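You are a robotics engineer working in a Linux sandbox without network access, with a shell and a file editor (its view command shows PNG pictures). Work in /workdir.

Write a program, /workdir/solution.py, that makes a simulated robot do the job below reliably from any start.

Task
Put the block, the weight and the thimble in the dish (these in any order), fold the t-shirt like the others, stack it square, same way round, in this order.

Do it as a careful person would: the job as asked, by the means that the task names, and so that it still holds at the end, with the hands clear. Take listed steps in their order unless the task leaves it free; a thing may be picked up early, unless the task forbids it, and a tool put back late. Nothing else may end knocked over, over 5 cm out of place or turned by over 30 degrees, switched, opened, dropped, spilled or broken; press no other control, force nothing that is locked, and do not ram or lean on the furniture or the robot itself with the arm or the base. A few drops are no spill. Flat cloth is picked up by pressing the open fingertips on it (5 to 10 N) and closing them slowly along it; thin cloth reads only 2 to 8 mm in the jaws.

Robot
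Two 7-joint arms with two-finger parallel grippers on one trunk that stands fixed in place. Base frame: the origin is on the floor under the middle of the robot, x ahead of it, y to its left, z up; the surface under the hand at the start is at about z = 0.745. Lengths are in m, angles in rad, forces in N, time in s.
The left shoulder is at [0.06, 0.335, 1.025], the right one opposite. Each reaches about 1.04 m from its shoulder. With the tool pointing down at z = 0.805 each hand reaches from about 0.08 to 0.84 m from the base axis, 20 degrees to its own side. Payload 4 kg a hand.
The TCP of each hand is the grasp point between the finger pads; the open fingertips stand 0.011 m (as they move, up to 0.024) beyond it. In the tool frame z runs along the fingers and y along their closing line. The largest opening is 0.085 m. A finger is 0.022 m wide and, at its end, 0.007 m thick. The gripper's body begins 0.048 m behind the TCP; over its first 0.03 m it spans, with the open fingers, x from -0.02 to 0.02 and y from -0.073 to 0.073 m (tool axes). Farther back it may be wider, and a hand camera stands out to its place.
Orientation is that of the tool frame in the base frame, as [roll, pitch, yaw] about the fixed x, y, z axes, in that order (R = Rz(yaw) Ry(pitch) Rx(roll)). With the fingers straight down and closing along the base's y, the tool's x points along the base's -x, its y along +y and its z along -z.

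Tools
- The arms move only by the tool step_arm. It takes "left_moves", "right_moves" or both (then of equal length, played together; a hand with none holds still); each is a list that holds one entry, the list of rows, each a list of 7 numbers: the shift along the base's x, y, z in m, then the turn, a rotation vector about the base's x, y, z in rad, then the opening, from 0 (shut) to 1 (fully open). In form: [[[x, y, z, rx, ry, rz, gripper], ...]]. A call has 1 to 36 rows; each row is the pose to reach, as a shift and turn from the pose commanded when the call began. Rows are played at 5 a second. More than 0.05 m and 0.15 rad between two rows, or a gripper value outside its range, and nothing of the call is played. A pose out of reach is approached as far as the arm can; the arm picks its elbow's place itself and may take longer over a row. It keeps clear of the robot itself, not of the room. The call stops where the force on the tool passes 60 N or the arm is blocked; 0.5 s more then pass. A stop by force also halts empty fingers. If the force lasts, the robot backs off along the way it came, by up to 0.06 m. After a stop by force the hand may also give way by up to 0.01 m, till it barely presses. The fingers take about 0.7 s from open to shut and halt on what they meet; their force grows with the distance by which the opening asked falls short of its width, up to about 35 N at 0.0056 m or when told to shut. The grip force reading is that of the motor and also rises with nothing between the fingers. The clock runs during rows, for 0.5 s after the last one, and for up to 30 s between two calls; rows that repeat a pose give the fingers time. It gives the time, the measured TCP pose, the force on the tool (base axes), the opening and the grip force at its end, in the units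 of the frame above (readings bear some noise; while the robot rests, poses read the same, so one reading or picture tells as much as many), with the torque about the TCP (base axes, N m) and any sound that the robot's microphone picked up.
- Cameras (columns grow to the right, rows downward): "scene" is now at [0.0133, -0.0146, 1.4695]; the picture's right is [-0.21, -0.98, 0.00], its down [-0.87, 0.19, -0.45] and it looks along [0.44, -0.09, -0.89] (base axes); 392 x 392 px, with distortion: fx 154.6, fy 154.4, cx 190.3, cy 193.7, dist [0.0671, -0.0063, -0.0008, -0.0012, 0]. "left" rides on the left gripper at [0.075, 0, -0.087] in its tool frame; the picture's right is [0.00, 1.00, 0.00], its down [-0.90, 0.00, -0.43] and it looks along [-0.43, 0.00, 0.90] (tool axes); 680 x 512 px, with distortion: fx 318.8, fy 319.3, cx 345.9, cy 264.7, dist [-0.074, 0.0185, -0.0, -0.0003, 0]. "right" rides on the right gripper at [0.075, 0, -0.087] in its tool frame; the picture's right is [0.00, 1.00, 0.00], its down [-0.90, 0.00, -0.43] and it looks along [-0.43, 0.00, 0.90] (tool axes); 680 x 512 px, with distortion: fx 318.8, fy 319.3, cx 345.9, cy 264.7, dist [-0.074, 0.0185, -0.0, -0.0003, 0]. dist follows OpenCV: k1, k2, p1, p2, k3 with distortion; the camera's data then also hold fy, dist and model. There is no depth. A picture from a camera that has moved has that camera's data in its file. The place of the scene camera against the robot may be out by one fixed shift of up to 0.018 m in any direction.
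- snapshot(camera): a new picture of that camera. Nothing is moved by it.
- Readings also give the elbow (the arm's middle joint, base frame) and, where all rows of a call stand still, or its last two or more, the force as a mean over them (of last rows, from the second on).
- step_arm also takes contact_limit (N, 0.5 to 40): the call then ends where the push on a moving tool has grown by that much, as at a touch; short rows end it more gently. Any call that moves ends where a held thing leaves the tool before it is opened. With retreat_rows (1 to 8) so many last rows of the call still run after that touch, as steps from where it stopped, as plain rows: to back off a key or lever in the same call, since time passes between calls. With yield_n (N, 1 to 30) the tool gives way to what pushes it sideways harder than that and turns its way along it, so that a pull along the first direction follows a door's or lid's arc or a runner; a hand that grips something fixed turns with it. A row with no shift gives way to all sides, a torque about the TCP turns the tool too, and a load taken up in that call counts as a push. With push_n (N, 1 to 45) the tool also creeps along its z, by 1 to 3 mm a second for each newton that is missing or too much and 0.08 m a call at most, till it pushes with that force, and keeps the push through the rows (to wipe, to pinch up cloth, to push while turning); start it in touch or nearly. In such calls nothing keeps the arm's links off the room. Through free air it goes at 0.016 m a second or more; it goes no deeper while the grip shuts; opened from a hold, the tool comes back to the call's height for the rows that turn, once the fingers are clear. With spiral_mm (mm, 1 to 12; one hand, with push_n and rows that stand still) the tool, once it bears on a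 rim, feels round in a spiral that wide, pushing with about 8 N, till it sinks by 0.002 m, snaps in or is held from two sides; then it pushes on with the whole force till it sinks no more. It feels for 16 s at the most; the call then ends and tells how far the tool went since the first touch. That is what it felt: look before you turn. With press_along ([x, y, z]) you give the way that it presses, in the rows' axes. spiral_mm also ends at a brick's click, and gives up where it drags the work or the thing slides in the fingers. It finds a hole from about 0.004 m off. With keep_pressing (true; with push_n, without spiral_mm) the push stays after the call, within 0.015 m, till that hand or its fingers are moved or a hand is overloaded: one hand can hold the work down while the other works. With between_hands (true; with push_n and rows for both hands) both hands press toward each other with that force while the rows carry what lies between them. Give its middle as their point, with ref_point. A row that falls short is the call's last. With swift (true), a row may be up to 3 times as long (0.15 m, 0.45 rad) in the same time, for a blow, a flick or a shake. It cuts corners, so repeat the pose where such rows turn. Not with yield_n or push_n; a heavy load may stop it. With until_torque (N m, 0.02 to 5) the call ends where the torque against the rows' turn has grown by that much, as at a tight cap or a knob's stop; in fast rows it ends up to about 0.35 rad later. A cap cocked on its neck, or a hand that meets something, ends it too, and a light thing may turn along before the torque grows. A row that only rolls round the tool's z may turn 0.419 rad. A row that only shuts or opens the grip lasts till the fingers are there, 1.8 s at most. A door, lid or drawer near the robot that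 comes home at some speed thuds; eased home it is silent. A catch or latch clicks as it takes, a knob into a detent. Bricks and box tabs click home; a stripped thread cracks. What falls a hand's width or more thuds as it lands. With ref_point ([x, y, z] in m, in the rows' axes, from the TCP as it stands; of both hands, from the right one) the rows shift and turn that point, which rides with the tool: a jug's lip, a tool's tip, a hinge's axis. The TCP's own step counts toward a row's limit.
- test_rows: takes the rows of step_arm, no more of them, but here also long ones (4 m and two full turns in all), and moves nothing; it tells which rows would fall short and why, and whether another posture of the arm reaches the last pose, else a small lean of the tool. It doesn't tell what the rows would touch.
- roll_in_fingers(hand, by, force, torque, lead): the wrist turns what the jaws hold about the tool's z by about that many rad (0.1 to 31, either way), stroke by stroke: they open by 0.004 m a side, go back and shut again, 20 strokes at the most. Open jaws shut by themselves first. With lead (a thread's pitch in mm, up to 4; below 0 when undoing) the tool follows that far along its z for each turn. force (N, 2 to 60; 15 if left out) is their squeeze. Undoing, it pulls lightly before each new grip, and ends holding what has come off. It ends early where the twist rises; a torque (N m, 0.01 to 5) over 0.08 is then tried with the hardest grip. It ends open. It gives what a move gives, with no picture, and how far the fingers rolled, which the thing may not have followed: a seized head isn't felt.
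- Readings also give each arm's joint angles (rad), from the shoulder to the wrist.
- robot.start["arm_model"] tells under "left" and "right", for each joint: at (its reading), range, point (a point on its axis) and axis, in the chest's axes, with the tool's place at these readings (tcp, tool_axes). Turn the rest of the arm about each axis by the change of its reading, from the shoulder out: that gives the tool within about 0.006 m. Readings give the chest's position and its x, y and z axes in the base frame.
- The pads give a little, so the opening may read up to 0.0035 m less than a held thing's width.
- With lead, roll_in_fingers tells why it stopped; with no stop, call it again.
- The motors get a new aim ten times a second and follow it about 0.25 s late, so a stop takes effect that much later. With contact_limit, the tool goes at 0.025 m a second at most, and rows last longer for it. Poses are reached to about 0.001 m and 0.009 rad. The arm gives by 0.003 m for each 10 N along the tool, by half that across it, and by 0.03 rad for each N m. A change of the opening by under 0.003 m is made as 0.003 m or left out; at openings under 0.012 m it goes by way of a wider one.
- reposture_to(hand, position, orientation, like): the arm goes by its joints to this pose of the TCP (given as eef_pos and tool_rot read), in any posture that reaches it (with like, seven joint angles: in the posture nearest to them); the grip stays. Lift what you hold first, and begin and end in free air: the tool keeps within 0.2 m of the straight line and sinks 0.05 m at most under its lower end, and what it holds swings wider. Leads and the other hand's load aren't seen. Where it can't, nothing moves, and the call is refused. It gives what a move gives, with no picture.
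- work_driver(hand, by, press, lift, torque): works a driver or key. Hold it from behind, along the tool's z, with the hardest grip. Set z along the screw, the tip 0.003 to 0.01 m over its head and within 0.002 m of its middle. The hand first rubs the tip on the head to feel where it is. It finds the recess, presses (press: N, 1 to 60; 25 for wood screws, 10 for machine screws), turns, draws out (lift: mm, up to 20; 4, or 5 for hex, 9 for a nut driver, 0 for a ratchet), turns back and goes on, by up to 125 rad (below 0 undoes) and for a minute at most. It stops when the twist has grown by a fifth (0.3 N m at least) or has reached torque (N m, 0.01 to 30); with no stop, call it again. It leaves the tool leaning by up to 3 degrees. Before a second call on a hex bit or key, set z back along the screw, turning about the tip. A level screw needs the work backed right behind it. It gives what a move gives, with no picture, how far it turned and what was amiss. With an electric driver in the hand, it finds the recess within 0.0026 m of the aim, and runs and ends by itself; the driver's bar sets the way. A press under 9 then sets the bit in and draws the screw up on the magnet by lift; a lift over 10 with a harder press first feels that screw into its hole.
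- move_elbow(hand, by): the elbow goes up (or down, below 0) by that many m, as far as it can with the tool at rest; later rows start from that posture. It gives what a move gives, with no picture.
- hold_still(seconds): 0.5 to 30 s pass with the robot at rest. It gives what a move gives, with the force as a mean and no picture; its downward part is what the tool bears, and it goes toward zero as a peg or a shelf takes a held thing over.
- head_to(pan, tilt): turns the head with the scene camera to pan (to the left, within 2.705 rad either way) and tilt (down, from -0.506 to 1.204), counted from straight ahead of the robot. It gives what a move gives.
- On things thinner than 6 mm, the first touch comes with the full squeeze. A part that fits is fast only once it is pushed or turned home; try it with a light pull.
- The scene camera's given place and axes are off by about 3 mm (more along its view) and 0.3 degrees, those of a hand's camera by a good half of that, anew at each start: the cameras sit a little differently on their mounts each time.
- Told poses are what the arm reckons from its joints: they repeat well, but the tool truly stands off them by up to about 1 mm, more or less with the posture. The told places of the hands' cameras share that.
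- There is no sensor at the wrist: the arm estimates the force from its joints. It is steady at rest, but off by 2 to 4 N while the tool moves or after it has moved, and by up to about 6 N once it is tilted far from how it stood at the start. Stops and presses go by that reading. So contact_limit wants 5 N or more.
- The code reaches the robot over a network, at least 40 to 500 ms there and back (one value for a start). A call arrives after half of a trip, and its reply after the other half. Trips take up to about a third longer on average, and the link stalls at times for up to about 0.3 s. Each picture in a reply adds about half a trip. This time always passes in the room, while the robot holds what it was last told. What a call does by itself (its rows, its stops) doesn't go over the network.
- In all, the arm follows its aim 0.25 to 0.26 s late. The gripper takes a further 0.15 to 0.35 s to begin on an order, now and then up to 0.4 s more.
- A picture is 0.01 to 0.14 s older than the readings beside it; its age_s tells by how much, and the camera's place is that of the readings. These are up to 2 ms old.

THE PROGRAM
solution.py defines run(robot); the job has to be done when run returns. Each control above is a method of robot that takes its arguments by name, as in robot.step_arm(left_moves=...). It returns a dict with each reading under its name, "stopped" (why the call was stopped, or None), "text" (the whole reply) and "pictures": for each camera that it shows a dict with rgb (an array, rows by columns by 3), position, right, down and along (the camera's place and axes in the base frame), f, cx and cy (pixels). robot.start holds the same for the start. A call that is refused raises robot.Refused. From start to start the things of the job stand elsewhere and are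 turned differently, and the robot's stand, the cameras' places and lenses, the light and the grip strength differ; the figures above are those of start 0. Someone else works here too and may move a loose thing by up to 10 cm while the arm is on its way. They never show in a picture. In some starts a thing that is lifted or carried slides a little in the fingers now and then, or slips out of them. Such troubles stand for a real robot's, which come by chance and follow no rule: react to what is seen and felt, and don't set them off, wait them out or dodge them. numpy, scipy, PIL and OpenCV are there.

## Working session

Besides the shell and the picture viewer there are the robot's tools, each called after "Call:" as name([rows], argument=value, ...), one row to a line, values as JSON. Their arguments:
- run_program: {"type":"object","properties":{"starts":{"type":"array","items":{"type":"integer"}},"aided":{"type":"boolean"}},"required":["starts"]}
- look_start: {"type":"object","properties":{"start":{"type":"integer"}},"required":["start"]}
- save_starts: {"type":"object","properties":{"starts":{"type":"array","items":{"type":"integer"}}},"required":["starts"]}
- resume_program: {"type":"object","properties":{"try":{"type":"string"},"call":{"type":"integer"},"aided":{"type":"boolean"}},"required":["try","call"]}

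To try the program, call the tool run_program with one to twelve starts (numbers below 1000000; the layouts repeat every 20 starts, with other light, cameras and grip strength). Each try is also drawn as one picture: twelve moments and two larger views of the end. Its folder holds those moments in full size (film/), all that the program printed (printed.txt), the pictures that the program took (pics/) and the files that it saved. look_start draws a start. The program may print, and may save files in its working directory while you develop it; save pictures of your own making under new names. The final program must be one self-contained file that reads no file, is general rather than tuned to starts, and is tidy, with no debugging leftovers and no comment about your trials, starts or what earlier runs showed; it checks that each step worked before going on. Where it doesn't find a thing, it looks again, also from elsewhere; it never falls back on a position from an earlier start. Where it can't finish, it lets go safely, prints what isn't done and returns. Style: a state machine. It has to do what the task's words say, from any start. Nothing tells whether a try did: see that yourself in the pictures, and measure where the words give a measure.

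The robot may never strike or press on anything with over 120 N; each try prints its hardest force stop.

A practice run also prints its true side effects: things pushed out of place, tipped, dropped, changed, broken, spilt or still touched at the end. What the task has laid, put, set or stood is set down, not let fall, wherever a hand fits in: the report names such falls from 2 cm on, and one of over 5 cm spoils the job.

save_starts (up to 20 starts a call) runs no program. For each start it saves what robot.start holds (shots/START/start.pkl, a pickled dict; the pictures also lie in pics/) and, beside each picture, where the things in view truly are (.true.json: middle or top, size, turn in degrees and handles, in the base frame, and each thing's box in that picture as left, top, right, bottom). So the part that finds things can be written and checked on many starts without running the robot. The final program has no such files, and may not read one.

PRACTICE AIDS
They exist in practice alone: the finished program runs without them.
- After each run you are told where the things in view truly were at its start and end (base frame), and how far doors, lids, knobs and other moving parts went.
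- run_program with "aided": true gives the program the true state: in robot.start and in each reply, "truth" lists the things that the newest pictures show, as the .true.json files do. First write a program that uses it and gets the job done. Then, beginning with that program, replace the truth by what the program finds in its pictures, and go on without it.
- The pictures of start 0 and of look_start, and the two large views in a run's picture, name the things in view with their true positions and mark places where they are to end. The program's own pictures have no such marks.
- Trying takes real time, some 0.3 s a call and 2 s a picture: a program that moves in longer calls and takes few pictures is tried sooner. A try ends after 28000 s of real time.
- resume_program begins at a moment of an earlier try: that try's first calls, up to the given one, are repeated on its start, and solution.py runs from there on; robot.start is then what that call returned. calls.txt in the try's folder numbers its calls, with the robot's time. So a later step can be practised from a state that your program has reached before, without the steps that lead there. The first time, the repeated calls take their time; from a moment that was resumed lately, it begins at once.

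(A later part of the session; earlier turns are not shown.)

Call:
run_program(starts=[1,2,3,4,5,7,8,14,16,17,18,19], aided=true)

```text
start 1: the program ran to its end; ended at 257 s after 143 calls; force stops 0; side effects: none; picture: runs/027_start1/film.png
truly, at the start (base frame, m): block middle [0.327, -0.217, 0.766], turned -87.0 degrees; dish top [0.347, 0.073, 0.749], turned -90.0 degrees; weight middle [0.457, -0.307, 0.765], turned 90.0 degrees; thimble middle [0.437, -0.127, 0.761], turned 90.0 degrees; yellow t-shirt middle [0.468, -0.217, 0.747], its own corners (two of the hem, then the upper outer ends) [[0.237, -0.384, 0.747], [0.237, -0.051, 0.747], [0.583, 0.035, 0.748], [0.583, -0.469, 0.748]], the middle of its top edge [0.671, -0.217, 0.747], 100% lying open; folded yellow t-shirt middle [0.392, -0.597, 0.776], turned -80.0 degrees; folded yellow t-shirt middle [0.403, -0.585, 0.755], turned -83.0 degrees; dish middle [0.347, 0.073, 0.755], turned -90.0 degrees
truly, at the end (base frame, m): block middle [0.344, 0.092, 0.766], turned 180.0 degrees; yellow t-shirt middle [0.387, -0.593, 0.802], its own corners (two of the hem, then the upper outer ends) [[0.475, -0.528, 0.793], [0.493, -0.614, 0.793], [0.437, -0.54, 0.813], [0.443, -0.604, 0.796]], the middle of its top edge [0.496, -0.565, 0.788], 26% lying open; folded yellow t-shirt middle [0.392, -0.597, 0.776], turned -80.0 degrees; folded yellow t-shirt middle [0.403, -0.585, 0.755], turned -83.0 degrees
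  1.24 -0.04  0.6   0.3   0.62 -0.1 ]

stack c131 (0.487,-0.153 h3.8 0.216x0.167)   c132 ok=False l [ 0.261 -0.563  0.827] want [0.4   0.347 0.985] y62 l[0. 0.] w0.0283 F[ 1. -1. -2.] el[ 0.139 -0.06   1.162] q[ 1.39  1.24 -0.04  0.6   0.3   0.62 -0.1 ]
   c133 ok=False l [ 0.261 -0.563  0.827] want [0.4   0.347 0.985] y62 l[0. 0.] w0.0283 F[ 1. -1. -2.] el[ 0.139 -0.06   1.162] q[ 1.38  1.24 -0.04  0.6   0.3   0.62 -0.1 ]
stack: a hand was stopped on its way
   c134 ok=False l [ 0.261 -0.563  0.827] want [ 0.261 -0.563  0.855] y96 l[ 15. -38.] w0.0851 F[ 1. -1. -2.] el[ 0.139 -0.06   1.162] q[ 1.39  1.24 -0.04  0.6   0.3   0.62 -0.1 ]
   c135 ok=False l [ 0.261 -0.563  0.827] want [ 0.261 -0.563  0.855] y96 l[ 15. -38.] w0.0851 F[ 1. -1. -2.] el[ 0.139 -0.06   1.162] q[ 1.39  1.24 -0.04  0.6   0.3   0.62 -0.1 ]

stack c135 (0.487,-0.153 h3.8 0.216x0.167)   c136 ok=False l [ 0.261 -0.563  0.827] want [0.4   0.347 0.985] y62 l[0. 0.] w0.0851 F[ 1. -1. -2.] el[ 0.139 -0.06   1.162] q[ 1.39  1.24 -0.04  0.6   0.3   0.62 -0.1 ]
   c137 ok=False l [ 0.261 -0.563  0.827] want [0.4   0.347 0.985] y62 l[0. 0.] w0.0851 F[ 1. -1. -2.] el[ 0.139 -0.06   1.162] q[ 1.39  1.24 -0.04  0.6   0.3   0.62 -0.1 ]
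stack: a hand was stopped on its way
   c138 ok=False l [ 0.261 -0.563  0.827] want [ 0.261 -0.563  0.855] y96 l[ 15. -38.] w0.0851 F[ 1. -1. -2.] el[ 0.139 -0.06   1.162] q[ 1.39  1.24 -0.04  0.6   0.3   0.62 -0.1 ]
   c139 ok=False l [ 0.261 -0.563  0.827] want [ 0.261 -0.563  0.855] y96 l[ 15. -38.] w0.0851 F[ 1. -1. -2.] el[ 0.139 -0.06   1.162] q[ 1.39  1.24 -0.04  0.6   0.3   0.62 -0.1 ]

stack c139 (0.487,-0.153 h3.8 0.216x0.167)   c140 ok=False l [ 0.261 -0.563  0.827] want [0.4   0.347 0.985] y62 l[0. 0.] w0.0851 F[ 1. -1. -2.] el[ 0.139 -0.06   1.162] q[ 1.39  1.24 -0.04  0.6   0.3   0.62 -0.1 ]
   c141 ok=False l [ 0.261 -0.563  0.827] want [0.4   0.347 0.985] y62 l[0. 0.] w0.0851 F[ 1. -1. -2.] el[ 0.139 -0.06   1.162] q[ 1.39  1.24 -0.04  0.6   0.3   0.62 -0.1 ]
stack: a hand was stopped on its way
   c142 ok=False l [ 0.261 -0.563  0.827] want [ 0.261 -0.563  0.855] y96 l[ 15. -38.] w0.0851 F[ 1. -1. -2.] el[ 0.139 -0.06   1.162] q[ 1.39  1.24 -0.04  0.6   0.3   0.62 -0.1 ]
   c143 ok=False l [ 0.261 -0.563  0.827] want [ 0.261 -0.563  0.855] y96 l[ 15. -38.] w0.0851 F[ 1. -1. -2.] el[ 0.139 -0.06   1.162] q[ 1.39  1.24 -0.04  0.6   0.3   0.62 -0.1 ]
Stopped because a hand was stopped on its way. Not done: the t-shirt is not stacked.
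end c143 real=1375

start 2: the program ran to its end; ended at 247 s after 124 calls; force stops 0; side effects: none; picture: runs/027_start2/film.png
truly, at the start (base frame, m): block middle [0.327, -0.067, 0.766], turned -87.0 degrees; dish top [0.347, 0.223, 0.749], turned -90.0 degrees; weight middle [0.457, -0.157, 0.765], turned 90.0 degrees; thimble middle [0.438, 0.024, 0.761], turned 101.0 degrees; yellow t-shirt middle [0.468, -0.067, 0.747], its own corners (two of the hem, then the upper outer ends) [[0.237, -0.233, 0.747], [0.236, 0.1, 0.747], [0.583, 0.186, 0.748], [0.583, -0.319, 0.748]], the middle of its top edge [0.671, -0.067, 0.747], 100% lying open; dish middle [0.347, 0.223, 0.755], turned -90.0 degrees; folded yellow t-shirt middle [0.361, -0.462, 0.776], turned -93.0 degrees; folded yellow t-shirt middle [0.371, -0.461, 0.755], turned -95.0 degrees
truly, at the end (base frame, m): block middle [0.342, 0.244, 0.766], turned -180.0 degrees; dish top [0.347, 0.223, 0.749], turned -90.0 degrees; weight middle [0.307, 0.193, 0.767], turned 90.0 degrees; thimble middle [0.396, 0.191, 0.761], turned 101.0 degrees; yellow t-shirt middle [0.343, -0.452, 0.801], its own corners (two of the hem, then the upper outer ends) [[0.448, -0.422, 0.793], [0.455, -0.491, 0.792], [0.372, -0.382, 0.806], [0.369, -0.508, 0.797]], the middle of its top edge [0.455, -0.431, 0.792], 26% lying open; folded yellow t-shirt middle [0.361, -0.462, 0.776], turned -93.0 degrees; folded yellow t-shirt middle [0.371, -0.461, 0.755], turned -95.0 degrees; dish middle [0.347, 0.223, 0.755], turned -90.0 degrees
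{'bite': 0.046, 'height': 0.028}

fold_left c47  p3.6,2.9 d3.6,2.9
fold_right c66  p5.9,4.3 d3.2,4.0
fold_half c79  p5.9,5.9 d5.9,5.9 d5.9,5.9
turn_packet c94 (0.570,-0.067 h1.6 0.225x0.173)
stack c102 (0.490,-0.063 h0.0 0.216x0.172) p9.5,7.6(j3 0.6 ely -0.11)beyond 0.15579989396234123 0.10779989396234121 EdgeHold(half_span=np.float64(0.058498268235135945), yaw={'left': 90, 'right': -270}, inward={'left': 30.0, 'right': 0})
 d8.8,7.2(j3 0.8 ely -0.17) d8.5,7.2(j3 0.9 ely -0.32) d8.5,7.2(j3 0.8 ely -0.33) d8.5,7.2(j3 0.9 ely -0.36)
check_stack c121 (0.494,-0.061 h1.6 0.216x0.173)end c124 real=1426

start 3: the program ran to its end; ended at 247 s after 135 calls; force stops 0; side effects: none; picture: runs/027_start3/film.png
truly, at the start (base frame, m): block middle [0.327, -0.117, 0.766], turned -87.0 degrees; dish top [0.347, 0.173, 0.749], turned -90.0 degrees; weight middle [0.449, -0.206, 0.765], turned 87.0 degrees; thimble middle [0.437, -0.027, 0.761], turned 90.0 degrees; yellow t-shirt middle [0.468, -0.117, 0.747], its own corners (two of the hem, then the upper outer ends) [[0.237, -0.284, 0.747], [0.237, 0.049, 0.747], [0.583, 0.135, 0.748], [0.583, -0.369, 0.748]], the middle of its top edge [0.671, -0.117, 0.747], 100% lying open; dish middle [0.347, 0.173, 0.755], turned -90.0 degrees; folded yellow t-shirt middle [0.428, -0.522, 0.776], turned -64.0 degrees; folded yellow t-shirt middle [0.434, -0.517, 0.755], turned -66.0 degrees
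truly, at the end (base frame, m): block middle [0.342, 0.194, 0.766], turned 180.0 degrees; thimble middle [0.399, 0.142, 0.761], turned 90.0 degrees; yellow t-shirt middle [0.421, -0.525, 0.801], its own corners (two of the hem, then the upper outer ends) [[0.495, -0.455, 0.794], [0.531, -0.508, 0.791], [0.435, -0.455, 0.812], [0.471, -0.564, 0.797]], the middle of its top edge [0.52, -0.471, 0.788], 26% lying open; folded yellow t-shirt middle [0.427, -0.522, 0.776], turned -64.0 degrees; folded yellow t-shirt middle [0.434, -0.517, 0.755], turned -66.0 degrees
.73  1.92 -0.64  0.92  0.34]

stack c123 (0.494,-0.072 h-0.4 0.220x0.173)   c124 ok=False l [ 0.322 -0.515  0.824] want [0.4   0.428 0.985] y75 l[0. 0.] w0.0299 F[-1. -1. -1.] el[ 0.158 -0.058  1.155] q[ 1.34  1.26 -0.15  0.51  0.53  0.86 -0.43]
   c125 ok=False l [ 0.322 -0.515  0.824] want [0.4   0.428 0.985] y75 l[0. 0.] w0.0299 F[-1. -1. -2.] el[ 0.158 -0.058  1.155] q[ 1.34  1.26 -0.15  0.51  0.53  0.86 -0.43]
stack: a hand was stopped on its way
   c126 ok=False l [ 0.322 -0.515  0.824] want [ 0.322 -0.515  0.855] y113 l[ 22. -28.] w0.0853 F[-1. -1. -1.] el[ 0.158 -0.058  1.155] q[ 1.34  1.26 -0.15  0.51  0.53  0.86 -0.43]
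   c127 ok=False l [ 0.322 -0.515  0.824] want [ 0.322 -0.515  0.855] y114 l[ 22. -28.] w0.0853 F[-1. -1. -2.] el[ 0.158 -0.058  1.155] q[ 1.34  1.26 -0.15  0.51  0.53  0.86 -0.43]

stack c127 (0.494,-0.072 h-0.4 0.220x0.173)   c128 ok=False l [ 0.322 -0.515  0.824] want [0.4   0.428 0.985] y75 l[0. 0.] w0.0853 F[-1. -1. -2.] el[ 0.158 -0.058  1.155] q[ 1.34  1.26 -0.15  0.51  0.53  0.86 -0.43]
   c129 ok=False l [ 0.322 -0.515  0.824] want [0.4   0.428 0.985] y75 l[0. 0.] w0.0853 F[-1. -1. -1.] el[ 0.158 -0.058  1.155] q[ 1.34  1.26 -0.15  0.51  0.53  0.86 -0.43]
stack: a hand was stopped on its way
   c130 ok=False l [ 0.322 -0.515  0.824] want [ 0.322 -0.515  0.855] y114 l[ 22. -28.] w0.0853 F[-1. -1. -2.] el[ 0.158 -0.058  1.155] q[ 1.34  1.26 -0.15  0.51  0.53  0.86 -0.43]
   c131 ok=False l [ 0.322 -0.515  0.824] want [ 0.322 -0.515  0.855] y114 l[ 22. -28.] w0.0853 F[-1. -1. -1.] el[ 0.158 -0.058  1.155] q[ 1.34  1.26 -0.15  0.51  0.53  0.86 -0.43]

stack c131 (0.494,-0.072 h-0.4 0.220x0.173)   c132 ok=False l [ 0.322 -0.515  0.824] want [0.4   0.428 0.985] y75 l[0. 0.] w0.0853 F[-1. -1. -2.] el[ 0.158 -0.058  1.155] q[ 1.34  1.26 -0.15  0.51  0.53  0.86 -0.43]
   c133 ok=False l [ 0.322 -0.515  0.824] want [0.4   0.428 0.985] y75 l[0. 0.] w0.0853 F[-1. -1. -1.] el[ 0.158 -0.058  1.155] q[ 1.34  1.26 -0.15  0.51  0.53  0.86 -0.43]
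stack: a hand was stopped on its way
   c134 ok=False l [ 0.322 -0.515  0.824] want [ 0.322 -0.515  0.855] y114 l[ 22. -28.] w0.0853 F[-1. -1. -1.] el[ 0.158 -0.058  1.155] q[ 1.34  1.26 -0.15  0.51  0.53  0.86 -0.43]
   c135 ok=False l [ 0.322 -0.515  0.824] want [ 0.322 -0.515  0.855] y114 l[ 22. -28.] w0.0853 F[-1. -1. -1.] el[ 0.158 -0.058  1.155] q[ 1.34  1.26 -0.15  0.51  0.53  0.86 -0.43]
Stopped because a hand was stopped on its way. Not done: the t-shirt is not stacked.
end c135 real=1458

start 4: the program ran to its end; ended at 272 s after 120 calls; force stops 0; side effects: none; picture: runs/027_start4/film.png
truly, at the start (base frame, m): block middle [0.477, -0.067, 0.766], turned -87.0 degrees; dish top [0.497, 0.223, 0.749], turned -90.0 degrees; weight middle [0.602, -0.155, 0.765], turned 89.0 degrees; thimble middle [0.586, 0.024, 0.761], turned 91.0 degrees; yellow t-shirt middle [0.618, -0.067, 0.747], its own corners (two of the hem, then the upper outer ends) [[0.387, -0.234, 0.747], [0.387, 0.099, 0.747], [0.733, 0.185, 0.748], [0.733, -0.319, 0.748]], the middle of its top edge [0.821, -0.067, 0.747], 100% lying open; folded yellow t-shirt middle [0.504, -0.412, 0.776], turned -81.0 degrees; folded yellow t-shirt middle [0.516, -0.401, 0.755], turned -84.0 degrees; dish middle [0.497, 0.223, 0.755], turned -90.0 degrees
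truly, at the end (base frame, m): block middle [0.502, 0.247, 0.766], turned -3.0 degrees; dish top [0.497, 0.223, 0.749], turned -90.0 degrees; weight middle [0.458, 0.201, 0.767], turned 84.0 degrees; thimble middle [0.544, 0.192, 0.761], turned 91.0 degrees; yellow t-shirt middle [0.49, -0.412, 0.801], its own corners (two of the hem, then the upper outer ends) [[0.588, -0.352, 0.793], [0.601, -0.427, 0.793], [0.512, -0.357, 0.807], [0.517, -0.446, 0.795]], the middle of its top edge [0.6, -0.404, 0.792], 26% lying open; folded yellow t-shirt middle [0.504, -0.412, 0.776], turned -81.0 degrees; folded yellow t-shirt middle [0.516, -0.401, 0.755], turned -84.0 degrees; dish middle [0.497, 0.223, 0.755], turned -90.0 degrees
{'bite': 0.046, 'height': 0.028}

fold_left c49  p4.3,6.4 d4.3,4.1
fold_right c62  p2.4,4.8 d2.4,4.3
fold_half c75  p7.1,6.0 d7.1,6.0 d7.1,5.2
turn_packet c90 (0.571,-0.067 h0.4 0.225x0.178)
stack c98 (0.490,-0.069 h0.0 0.217x0.180) p8.0,8.8(j3 0.5 ely -0.14)beyond 0.15684339187035218 0.10884339187035218 EdgeHold(half_span=np.float64(0.05868226778139398), yaw={'left': 90, 'right': -270}, inward={'left': 30.0, 'right': 0})
 d7.6,8.4(j3 0.6 ely -0.20) d7.6,7.6(j3 0.5 ely -0.33) d7.6,7.6(j3 0.4 ely -0.34) d7.1,7.6(j3 0.5 ely -0.35)
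check_stack c117 (0.493,-0.072 h1.8 0.215x0.174)end c120 real=1529

start 5: the program ran to its end; ended at 262 s after 130 calls; force stops 0; side effects: none; picture: runs/027_start5/film.png
truly, at the start (base frame, m): block middle [0.427, -0.067, 0.766], turned -87.0 degrees; dish top [0.447, 0.223, 0.749], turned -90.0 degrees; weight middle [0.557, -0.157, 0.765], turned 90.0 degrees; thimble middle [0.537, 0.023, 0.761], turned 90.0 degrees; yellow t-shirt middle [0.568, -0.067, 0.747], its own corners (two of the hem, then the upper outer ends) [[0.337, -0.233, 0.747], [0.336, 0.1, 0.747], [0.683, 0.186, 0.748], [0.683, -0.319, 0.748]], the middle of its top edge [0.771, -0.067, 0.747], 100% lying open; dish middle [0.447, 0.223, 0.755], turned -90.0 degrees; folded yellow t-shirt middle [0.489, -0.449, 0.776], turned -65.0 degrees; folded yellow t-shirt middle [0.496, -0.443, 0.755], turned -68.0 degrees
truly, at the end (base frame, m): block middle [0.454, 0.244, 0.766], turned 0.0 degrees; dish top [0.447, 0.223, 0.749], turned -90.0 degrees; weight middle [0.408, 0.193, 0.767], turned 90.0 degrees; thimble middle [0.494, 0.192, 0.761], turned 90.0 degrees; yellow t-shirt middle [0.484, -0.454, 0.801], its own corners (two of the hem, then the upper outer ends) [[0.554, -0.375, 0.792], [0.6, -0.463, 0.794], [0.51, -0.4, 0.803], [0.544, -0.49, 0.798]], the middle of its top edge [0.587, -0.409, 0.788], 27% lying open; folded yellow t-shirt middle [0.489, -0.449, 0.776], turned -65.0 degrees; folded yellow t-shirt middle [0.496, -0.443, 0.755], turned -68.0 degrees; dish middle [0.447, 0.223, 0.755], turned -90.0 degrees
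{'bite': 0.036, 'height': 0.028}
clear_thing: the dish is not under the hand

fold_left c58  p3.1,3.1 d3.1,2.9
fold_right c71  p6.5,3.9 d3.6,3.9
fold_half c84  p7.3,6.5 d7.3,6.5 d7.3,6.5
turn_packet c99 (0.569,-0.067 h1.6 0.225x0.174)
stack c108 (0.490,-0.063 h0.0 0.217x0.174) p6.8,7.5(j3 0.4 ely -0.15)beyond 0.15553484047848265 0.10753484047848264 EdgeHold(half_span=np.float64(0.058292168700218756), yaw={'left': 90, 'right': -270}, inward={'left': 30.0, 'right': 0})
 d6.8,7.3(j3 0.5 ely -0.20) d6.5,6.8(j3 0.4 ely -0.37) d6.5,6.8(j3 0.3 ely -0.37) d6.5,6.8(j3 0.4 ely -0.40)
check_stack c127 (0.493,-0.065 h0.6 0.216x0.171)end c130 real=1417

start 7: the program ran to its end; ended at 291 s after 143 calls; force stops 0; side effects: none; picture: runs/027_start7/film.png
truly, at the start (base frame, m): block middle [0.377, -0.167, 0.766], turned -87.0 degrees; dish top [0.397, 0.123, 0.749], turned -90.0 degrees; weight middle [0.51, -0.258, 0.765], turned 89.0 degrees; thimble middle [0.487, -0.077, 0.761], turned 90.0 degrees; yellow t-shirt middle [0.518, -0.167, 0.747], its own corners (two of the hem, then the upper outer ends) [[0.287, -0.333, 0.747], [0.287, 0.0, 0.747], [0.633, 0.086, 0.748], [0.633, -0.419, 0.748]], the middle of its top edge [0.721, -0.167, 0.747], 100% lying open; dish middle [0.397, 0.123, 0.755], turned -90.0 degrees; folded yellow t-shirt middle [0.502, -0.568, 0.776], turned -102.0 degrees; folded yellow t-shirt middle [0.511, -0.569, 0.755], turned -105.0 degrees
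truly, at the end (base frame, m): block middle [0.389, 0.144, 0.766], turned 180.0 degrees; dish top [0.397, 0.123, 0.749], turned -90.0 degrees; weight middle [0.359, 0.095, 0.767], turned -148.0 degrees; thimble middle [0.444, 0.093, 0.761], turned 89.0 degrees; yellow t-shirt middle [0.497, -0.566, 0.798], its own corners (two of the hem, then the upper outer ends) [[0.605, -0.551, 0.793], [0.59, -0.642, 0.793], [0.546, -0.537, 0.8], [0.521, -0.615, 0.794]], the middle of its top edge [0.606, -0.586, 0.791], 28% lying open; folded yellow t-shirt middle [0.501, -0.568, 0.776], turned -102.0 degrees; folded yellow t-shirt middle [0.511, -0.569, 0.755], turned -105.0 degrees; dish middle [0.397, 0.123, 0.755], turned -90.0 degrees
{'bite': 0.036, 'height': 0.028}
clear_thing: the weight slipped out of the fingers

fold_left c62  p4.2,2.3 d4.2,2.3
fold_right c81    c82 ok=False l [ 0.45  -0.068  0.816] want [0.4   0.432 0.985] y76 l[0. 0.] w0.0851 F[2. 1. 0.] el[0.317 0.165 1.314] q[ 0.59  0.82 -0.38  1.37  0.33  1.01  0.52]
int angles: [0.375, 1.117, -0.079, 0.728, 0.077, 1.304, 1.155]
right_elbow: [0.4141, -0.197, 1.2089]
left joints allow a turn about the tool's z of: [1.745, -0.175]
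chest position: [-0.0, -0.0001, 1.0248]
chest axes: [[1.0, 0.0, 0.0], [0.0, 1.0, 0.0], [0.0, 0.0, 1.0]]
head pan, tilt: [-0.218, 1.004]
   c83 ok=False l [ 0.449 -0.068  0.816] want [0.4   0.432 0.985] y76 l[0. 0.] w0.0851 F[2. 1. 0.] el[0.318 0.165 1.314] q[ 0.59  0.82 -0.38  1.37  0.33  1.01  0.53]
oint angles: [0.375, 1.119, -0.079, 0.73, 0.077, 1.304, 1.155]
right_elbow: [0.4141, -0.197, 1.2089]
left joints allow a turn about the tool's z of: [1.745, -0.175]
chest position: [-0.0, -0.0001, 1.0248]
chest axes: [[1.0, 0.0, 0.0], [0.0, 1.0, 0.0], [0.0, 0.0, 1.0]]
head pan, tilt: [-0.218, 1.004]
fold_right: a hand was stopped on its way

fold_right c84  p1.9,4.2 d1.9,3.4
fold_half c97  p6.1,6.1 d6.1,5.3 d5.7,5.3
turn_packet c112 (0.575,-0.064 h5.1 0.225x0.182)
stack c121 (0.490,-0.102 h0.0 0.215x0.180) p6.5,7.6(j3 0.7 ely -0.13)beyond 0.1459893048867869 0.1079893048867869 EdgeHold(half_span=np.float64(0.06250381596598761), yaw={'left': 90, 'right': -270}, inward={'left': 41.0, 'right': 0})
 d6.5,7.2(j3 0.9 ely -0.17) d6.5,6.8(j3 0.5 ely -0.41) d6.5,6.8(j3 0.5 ely -0.43) d6.1,6.8(j3 0.8 ely -0.39)
check_stack c140 (0.498,-0.098 h0.8 0.215x0.180)end c143 real=1515

start 8: the program ran to its end; ended at 280 s after 132 calls; force stops 0; side effects: none; picture: runs/027_start8/film.png
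truly, at the start (base frame, m): block middle [0.427, -0.217, 0.766], turned -87.0 degrees; dish top [0.447, 0.073, 0.749], turned -90.0 degrees; weight middle [0.55, -0.308, 0.765], turned 91.0 degrees; thimble middle [0.537, -0.127, 0.761], turned 90.0 degrees; yellow t-shirt middle [0.568, -0.217, 0.747], its own corners (two of the hem, then the upper outer ends) [[0.337, -0.383, 0.747], [0.337, -0.05, 0.747], [0.683, 0.036, 0.748], [0.683, -0.469, 0.748]], the middle of its top edge [0.771, -0.217, 0.747], 100% lying open; dish middle [0.447, 0.073, 0.755], turned -90.0 degrees; folded yellow t-shirt middle [0.458, -0.605, 0.776], turned -84.0 degrees; folded yellow t-shirt middle [0.47, -0.596, 0.755], turned -86.0 degrees
truly, at the end (base frame, m): block middle [0.443, 0.096, 0.766], turned 180.0 degrees; dish top [0.447, 0.073, 0.749], turned -90.0 degrees; weight middle [0.413, 0.048, 0.767], turned 91.0 degrees; yellow t-shirt middle [0.455, -0.603, 0.8], its own corners (two of the hem, then the upper outer ends) [[0.545, -0.556, 0.794], [0.565, -0.639, 0.795], [0.498, -0.542, 0.801], [0.502, -0.612, 0.792]], the middle of its top edge [0.565, -0.579, 0.789], 27% lying open; folded yellow t-shirt middle [0.458, -0.605, 0.776], turned -84.0 degrees; folded yellow t-shirt middle [0.47, -0.596, 0.755], turned -86.0 degrees; dish middle [0.447, 0.073, 0.755], turned -90.0 degrees
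{'bite': 0.036, 'height': 0.018}

fold_left c50  p3.9,5.5 d3.9,3.5
fold_right c69    c70 ok=False l [ 0.45  -0.103  0.811] want [0.4   0.396 0.985] y70 l[0. 0.] w0.0850 F[-0. -0.  2.] el[0.299 0.123 1.303] q[ 0.73  0.85 -0.21  1.27  0.18  1.03  0.61]

right_joint angles: [0.342, 1.061, -0.009, 0.853, 0.009, 1.223, 1.218]
right_elbow: [0.4079, -0.212, 1.23]
left joints allow a turn about the tool's z of: [1.745, 0.0]
chest position: [-0.0, 0.0, 1.0247]
chest axes: [[1.0, 0.0, 0.0], [0.0, 1.0, 0.0], [0.0, 0.0, 1.0]]
head pan, tilt: [-0.396, 0.983]
   c71 ok=False l [ 0.45  -0.103  0.811] want [0.4   0.396 0.985] y70 l[0. 0.] w0.0850 F[ 0. -0.  2.] el[0.299 0.123 1.303] q[ 0.73  0.85 -0.21  1.27  0.18  1.04  0.61]

right_joint angles: [0.342, 1.061, -0.009, 0.853, 0.009, 1.223, 1.218]
right_elbow: [0.4079, -0.212, 1.23]
left joints allow a turn about the tool's z of: [1.745, 0.0]
chest position: [-0.0, 0.0, 1.0247]
chest axes: [[1.0, 0.0, 0.0], [0.0, 1.0, 0.0], [0.0, 0.0, 1.0]]
head pan, tilt: [-0.396, 0.983]
fold_right: a hand was stopped on its way
   c72 ok=False l [ 0.45  -0.104  0.82 ] want [ 0.45  -0.103  0.855] y90 l[0. 0.] w0.0850 F[ 0. -0. -0.] el[0.297 0.125 1.306] q[ 0.73  0.84 -0.21  1.26  0.18  1.06  0.61] r [ 0.684 -0.104  0.823] want [ 0.685 -0.104  0.855] y-90 l[ 0. -0.] w0.0850 F[ 2.  0. -2.] el[ 0.406 -0.226  1.241] q[ 0.3   1.03 -0.12  0.82  0.1   1.29  1.17]

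fold_right c73  p2.0,5.1 d2.0,4.7
fold_half c86  p6.2,5.5 d6.2,5.5 d6.2,5.5
turn_packet c101 (0.574,-0.096 h6.3 0.225x0.176)
stack c110 (0.490,-0.150 h0.0 0.218x0.173) p6.6,6.2(j3 0.7 ely -0.15)beyond 0.1557889695778647 0.1077889695778647 EdgeHold(half_span=np.float64(0.05939994336536755), yaw={'left': 90, 'right': -270}, inward={'left': 42.0, 'right': 0})
 d6.2,5.9(j3 0.9 ely -0.20) d6.2,5.9(j3 0.5 ely -0.46) d6.2,5.9(j3 0.5 ely -0.47) d6.2,5.9(j3 0.8 ely -0.45)
check_stack c129 (0.497,-0.156 h1.3 0.218x0.175)end c132 real=1470

start 14: the program crashed; ended at 246 s after 118 calls; force stops 0; side effects: child tee is still touched; picture: runs/027_start14/film.png
truly, at the start (base frame, m): block middle [0.477, -0.167, 0.766], turned -87.0 degrees; dish top [0.497, 0.123, 0.749], turned -90.0 degrees; weight middle [0.61, -0.254, 0.765], turned 89.0 degrees; thimble middle [0.587, -0.077, 0.761], turned 90.0 degrees; yellow t-shirt middle [0.618, -0.167, 0.747], its own corners (two of the hem, then the upper outer ends) [[0.387, -0.333, 0.747], [0.387, 0.0, 0.747], [0.733, 0.086, 0.748], [0.733, -0.419, 0.748]], the middle of its top edge [0.821, -0.167, 0.747], 100% lying open; dish middle [0.497, 0.123, 0.755], turned -90.0 degrees; folded yellow t-shirt middle [0.581, -0.546, 0.776], turned -94.0 degrees; folded yellow t-shirt middle [0.591, -0.547, 0.755], turned -97.0 degrees
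truly, at the end (base frame, m): block middle [0.492, 0.145, 0.766], turned 179.0 degrees; weight middle [0.459, 0.1, 0.767], turned 89.0 degrees; yellow t-shirt middle [0.722, -0.549, 0.937], its own corners (two of the hem, then the upper outer ends) [[0.732, -0.506, 0.824], [0.718, -0.596, 0.821], [0.744, -0.484, 0.918], [0.719, -0.597, 0.892]], the middle of its top edge [0.754, -0.543, 0.833], 10% lying open; folded yellow t-shirt middle [0.581, -0.546, 0.776], turned -94.0 degrees; folded yellow t-shirt middle [0.591, -0.547, 0.755], turned -97.0 degrees
{'bite': 0.036, 'height': 0.018}

fold_left c49  p5.3,2.3 d5.3,2.3
fold_right c68  p2.3,4.0 d2.3,3.6
fold_half c81  p5.3,5.3 d5.3,5.3 d4.8,5.3
turn_packet c96 (0.568,-0.071 h0.5 0.225x0.172)
stack c105 (0.490,-0.100 h0.0 0.215x0.177) p7.6,7.1(j3 0.4 ely -0.17)beyond 0.125912817866204 0.10791281786620402 EdgeHold(half_span=np.float64(0.05840993417214155), yaw={'left': 90, 'right': -270}, inward={'left': 42.0, 'right': 0})
 d7.6,6.7(j3 0.6 ely -0.22) d7.1,6.3(j3 -0.1 ely -0.48)stack: the cloth would be out of the left hand's reach
Traceback (most recent call last):
  File "solution.py", line 587, in run
    state, tries = state(), 0
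                   ~~~~~^^
  File "solution.py", line 1120, in w
    return fn(self)
  File "solution.py", line 1030, in stack
    self.draw(hold.paths([station(beyond, drop - 0.022, 30)]), step=0.02, rest=1)
              ~~~~~~~~~~^^^^^^^^^^^^^^^^^^^^^^^^^^^^^^^^^^^^^
  File "solution.py", line 178, in paths
    raise Trouble(f"the cloth would be out of the {hand} hand's reach")
<run_path>.Trouble: the cloth would be out of the left hand's reach

During handling of the above exception, another exception occurred:

Traceback (most recent call last):
  File "solution.py", line 1151, in run
    _run(robot)
    ~~~~^^^^^^^
  File "solution.py", line 1053, in run
    job.run(job.survey)
    ~~~~~~~^^^^^^^^^^^^
  File "solution.py", line 593, in run
    self.let_go()
    ~~~~~~~~~~~^^
  File "solution.py", line 600, in let_go
    arms.move({hand: [replace(arms.now(hand), tip=at_height(arms.now(hand).tip, CLOTH))] for hand in holding},
    ~~~~~~~~~^^^^^^^^^^^^^^^^^^^^^^^^^^^^^^^^^^^^^^^^^^^^^^^^^^^^^^^^^^^^^^^^^^^^^^^^^^^^^^^^^^^^^^^^^^^^^^^^^
  File "solution.py", line 492, in move
    legs = {hand: (plans[hand][-1], reachable(hand, path[min(index, len(path) - 1)]))
                                    ~~~~~~~~~^^^^^^^^^^^^^^^^^^^^^^^^^^^^^^^^^^^^^^^
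  File "solution.py", line 127, in reachable
    raise Trouble(f"a place is out of the {hand} hand's reach")
<run_path>.Trouble: a place is out of the left hand's reach

start 16: the program ran to its end; ended at 257 s after 127 calls; force stops 0; side effects: none; picture: runs/027_start16/film.png
truly, at the start (base frame, m): block middle [0.477, -0.117, 0.766], turned -87.0 degrees; dish top [0.497, 0.173, 0.749], turned -90.0 degrees; weight middle [0.607, -0.207, 0.765], turned 90.0 degrees; thimble middle [0.587, -0.027, 0.761], turned 90.0 degrees; yellow t-shirt middle [0.618, -0.117, 0.747], its own corners (two of the hem, then the upper outer ends) [[0.387, -0.284, 0.747], [0.387, 0.049, 0.747], [0.733, 0.135, 0.748], [0.733, -0.369, 0.748]], the middle of its top edge [0.821, -0.117, 0.747], 100% lying open; dish middle [0.497, 0.173, 0.755], turned -90.0 degrees; folded yellow t-shirt middle [0.586, -0.51, 0.776], turned -92.0 degrees; folded yellow t-shirt middle [0.596, -0.509, 0.755], turned -95.0 degrees
truly, at the end (base frame, m): block middle [0.49, 0.194, 0.766], turned 179.0 degrees; dish top [0.497, 0.173, 0.749], turned -90.0 degrees; weight middle [0.459, 0.15, 0.767], turned 88.0 degrees; yellow t-shirt middle [0.579, -0.502, 0.8], its own corners (two of the hem, then the upper outer ends) [[0.684, -0.452, 0.792], [0.688, -0.555, 0.798], [0.612, -0.436, 0.807], [0.613, -0.555, 0.797]], the middle of its top edge [0.693, -0.501, 0.789], 27% lying open; folded yellow t-shirt middle [0.586, -0.51, 0.776], turned -92.0 degrees; folded yellow t-shirt middle [0.596, -0.509, 0.755], turned -95.0 degrees; dish middle [0.497, 0.173, 0.755], turned -90.0 degrees
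{'bite': 0.046, 'height': 0.028}

fold_left c49  p4.4,3.7 d4.4,3.2
fold_right c68  p2.1,3.9 d2.1,3.9
fold_half c81  p6.9,6.0 d6.9,6.0 d6.9,6.0
turn_packet c96 (0.567,-0.072 h-0.1 0.225x0.174)
stack c105 (0.490,-0.077 h0.0 0.217x0.174) p7.6,7.6(j3 0.5 ely -0.14)beyond 0.15574071848820453 0.10774071848820452 EdgeHold(half_span=np.float64(0.060082524029010355), yaw={'left': 90, 'right': -270}, inward={'left': 40.0, 'right': 0})
 d7.1,7.1(j3 0.6 ely -0.20) d6.9,7.1(j3 0.0 ely -0.45) d6.9,7.1(j3 0.1 ely -0.46) d6.9,6.9(j3 0.5 ely -0.39)
check_stack c124 (0.492,-0.080 h1.0 0.217x0.173)end c127 real=1489

start 17: the program ran to its end; ended at 264 s after 125 calls; force stops 0; side effects: none; picture: runs/027_start17/film.png
truly, at the start (base frame, m): block middle [0.327, -0.067, 0.766], turned -87.0 degrees; dish top [0.347, 0.223, 0.749], turned -90.0 degrees; weight middle [0.457, -0.157, 0.765], turned 90.0 degrees; thimble middle [0.437, 0.023, 0.761], turned 90.0 degrees; yellow t-shirt middle [0.468, -0.067, 0.747], its own corners (two of the hem, then the upper outer ends) [[0.237, -0.233, 0.747], [0.236, 0.1, 0.747], [0.583, 0.186, 0.748], [0.583, -0.319, 0.748]], the middle of its top edge [0.671, -0.067, 0.747], 100% lying open; dish middle [0.347, 0.223, 0.755], turned -90.0 degrees; folded yellow t-shirt middle [0.349, -0.456, 0.776], turned -92.0 degrees; folded yellow t-shirt middle [0.359, -0.456, 0.755], turned -95.0 degrees
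truly, at the end (base frame, m): block middle [0.341, 0.247, 0.766], turned 180.0 degrees; dish top [0.347, 0.223, 0.749], turned -90.0 degrees; weight middle [0.305, 0.195, 0.767], turned 90.0 degrees; thimble middle [0.395, 0.192, 0.761], turned 90.0 degrees; yellow t-shirt middle [0.341, -0.452, 0.799], its own corners (two of the hem, then the upper outer ends) [[0.441, -0.39, 0.798], [0.435, -0.502, 0.793], [0.409, -0.421, 0.803], [0.394, -0.481, 0.794]], the middle of its top edge [0.457, -0.452, 0.788], 27% lying open; folded yellow t-shirt middle [0.349, -0.456, 0.776], turned -92.0 degrees; folded yellow t-shirt middle [0.359, -0.456, 0.755], turned -95.0 degrees; dish middle [0.347, 0.223, 0.755], turned -90.0 degrees
{'bite': 0.036, 'height': 0.018}

fold_left c47  p4.9,4.3 d4.9,2.7
fold_right c66  p4.9,4.1 d4.3,3.5
fold_half c79  p5.7,6.5 d5.7,6.5 d5.7,6.5
turn_packet c94 (0.570,-0.063 h3.6 0.225x0.173)
stack c103 (0.490,-0.057 h0.0 0.221x0.167) p8.1,6.7(j3 0.5 ely -0.13)beyond 0.15467077085210962 0.10667077085210963 EdgeHold(half_span=np.float64(0.05750062511261993), yaw={'left': 90, 'right': -270}, inward={'left': 30.0, 'right': 0})
 d7.3,6.7(j3 0.7 ely -0.19) d6.7,6.5(j3 0.9 ely -0.33) d6.7,6.5(j3 0.8 ely -0.33) d6.7,6.7(j3 0.9 ely -0.35)
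check_stack c122 (0.493,-0.062 h2.0 0.219x0.170)end c125 real=1456

start 18: the program ran to its end; ended at 268 s after 121 calls; force stops 0; side effects: none; picture: runs/027_start18/film.png
truly, at the start (base frame, m): block middle [0.477, -0.067, 0.766], turned -87.0 degrees; dish top [0.497, 0.223, 0.749], turned -90.0 degrees; weight middle [0.607, -0.157, 0.765], turned 90.0 degrees; thimble middle [0.587, 0.023, 0.761], turned 90.0 degrees; yellow t-shirt middle [0.618, -0.067, 0.747], its own corners (two of the hem, then the upper outer ends) [[0.387, -0.233, 0.747], [0.386, 0.1, 0.747], [0.733, 0.186, 0.748], [0.733, -0.319, 0.748]], the middle of its top edge [0.821, -0.067, 0.747], 100% lying open; dish middle [0.497, 0.223, 0.755], turned -90.0 degrees; folded yellow t-shirt middle [0.504, -0.464, 0.776], turned -81.0 degrees; folded yellow t-shirt middle [0.515, -0.453, 0.755], turned -83.0 degrees
truly, at the end (base frame, m): block middle [0.5, 0.244, 0.766], turned 0.0 degrees; dish top [0.497, 0.223, 0.749], turned -90.0 degrees; weight middle [0.456, 0.199, 0.767], turned 90.0 degrees; yellow t-shirt middle [0.491, -0.465, 0.799], its own corners (two of the hem, then the upper outer ends) [[0.589, -0.423, 0.797], [0.6, -0.49, 0.793], [0.512, -0.396, 0.809], [0.53, -0.517, 0.796]], the middle of its top edge [0.604, -0.44, 0.791], 26% lying open; folded yellow t-shirt middle [0.504, -0.464, 0.776], turned -81.0 degrees; folded yellow t-shirt middle [0.515, -0.453, 0.755], turned -83.0 degrees; dish middle [0.497, 0.223, 0.755], turned -90.0 degrees
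{'bite': 0.046, 'height': 0.028}

fold_left c49  p4.1,2.4 d3.6,2.4
fold_right c62  p6.0,4.1 d3.6,4.1
fold_half c75  p6.5,6.5 d6.5,6.5 d6.5,6.5
turn_packet c90 (0.571,-0.066 h0.4 0.225x0.176)
stack c99 (0.490,-0.071 h0.0 0.217x0.176) p7.9,7.7(j3 0.4 ely -0.15)beyond 0.15520022065520428 0.10720022065520429 EdgeHold(half_span=np.float64(0.06151370865499794), yaw={'left': 90, 'right': -270}, inward={'left': 31.0, 'right': 0})
 d7.2,7.7(j3 0.5 ely -0.21) d6.7,7.2(j3 0.4 ely -0.37) d6.7,7.2(j3 0.4 ely -0.38) d6.7,7.2(j3 0.5 ely -0.39)
check_stack c118 (0.492,-0.069 h0.0 0.216x0.180)end c121 real=1440

start 19: the program ran to its end; ended at 273 s after 124 calls; force stops 0; side effects: none; picture: runs/027_start19/film.png
truly, at the start (base frame, m): block middle [0.371, -0.015, 0.766], turned -90.0 degrees; dish top [0.397, 0.273, 0.749], turned -90.0 degrees; weight middle [0.507, -0.107, 0.765], turned 90.0 degrees; thimble middle [0.487, 0.073, 0.761], turned 90.0 degrees; yellow t-shirt middle [0.518, -0.017, 0.747], its own corners (two of the hem, then the upper outer ends) [[0.287, -0.183, 0.747], [0.286, 0.15, 0.747], [0.633, 0.236, 0.748], [0.633, -0.269, 0.748]], the middle of its top edge [0.721, -0.017, 0.747], 100% lying open; dish middle [0.397, 0.273, 0.755], turned -90.0 degrees; folded yellow t-shirt middle [0.533, -0.417, 0.776], turned -72.0 degrees; folded yellow t-shirt middle [0.542, -0.407, 0.755], turned -75.0 degrees
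truly, at the end (base frame, m): block middle [0.404, 0.296, 0.766], turned 0.0 degrees; dish top [0.397, 0.273, 0.749], turned -90.0 degrees; weight middle [0.359, 0.244, 0.767], turned 90.0 degrees; yellow t-shirt middle [0.53, -0.418, 0.801], its own corners (two of the hem, then the upper outer ends) [[0.609, -0.355, 0.796], [0.642, -0.435, 0.793], [0.565, -0.359, 0.804], [0.571, -0.454, 0.795]], the middle of its top edge [0.638, -0.378, 0.787], 27% lying open; folded yellow t-shirt middle [0.533, -0.417, 0.776], turned -72.0 degrees; folded yellow t-shirt middle [0.542, -0.407, 0.755], turned -75.0 degrees; dish middle [0.397, 0.273, 0.755], turned -90.0 degrees
{'bite': 0.036, 'height': 0.028}

fold_left c47  p4.3,2.3 d4.3,2.3
fold_right c66  p3.9,4.3 d3.5,3.9
fold_half c79  p6.2,7.0 d6.2,6.6 d5.9,6.6
turn_packet c94 (0.569,-0.014 h2.2 0.225x0.175)
stack c102 (0.490,-0.010 h0.0 0.221x0.171) p7.0,6.2(j3 0.4 ely -0.13)beyond 0.15573346870594784 0.10773346870594785 EdgeHold(half_span=np.float64(0.057758629675536945), yaw={'left': 90, 'right': -270}, inward={'left': 30.0, 'right': 0})
 d6.6,6.2(j3 0.5 ely -0.18) d6.6,5.9(j3 0.3 ely -0.36) d6.6,5.9(j3 0.3 ely -0.36) d6.6,5.9(j3 0.4 ely -0.38)
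check_stack c121 (0.493,-0.013 h0.5 0.220x0.170)end c124 real=1471
```

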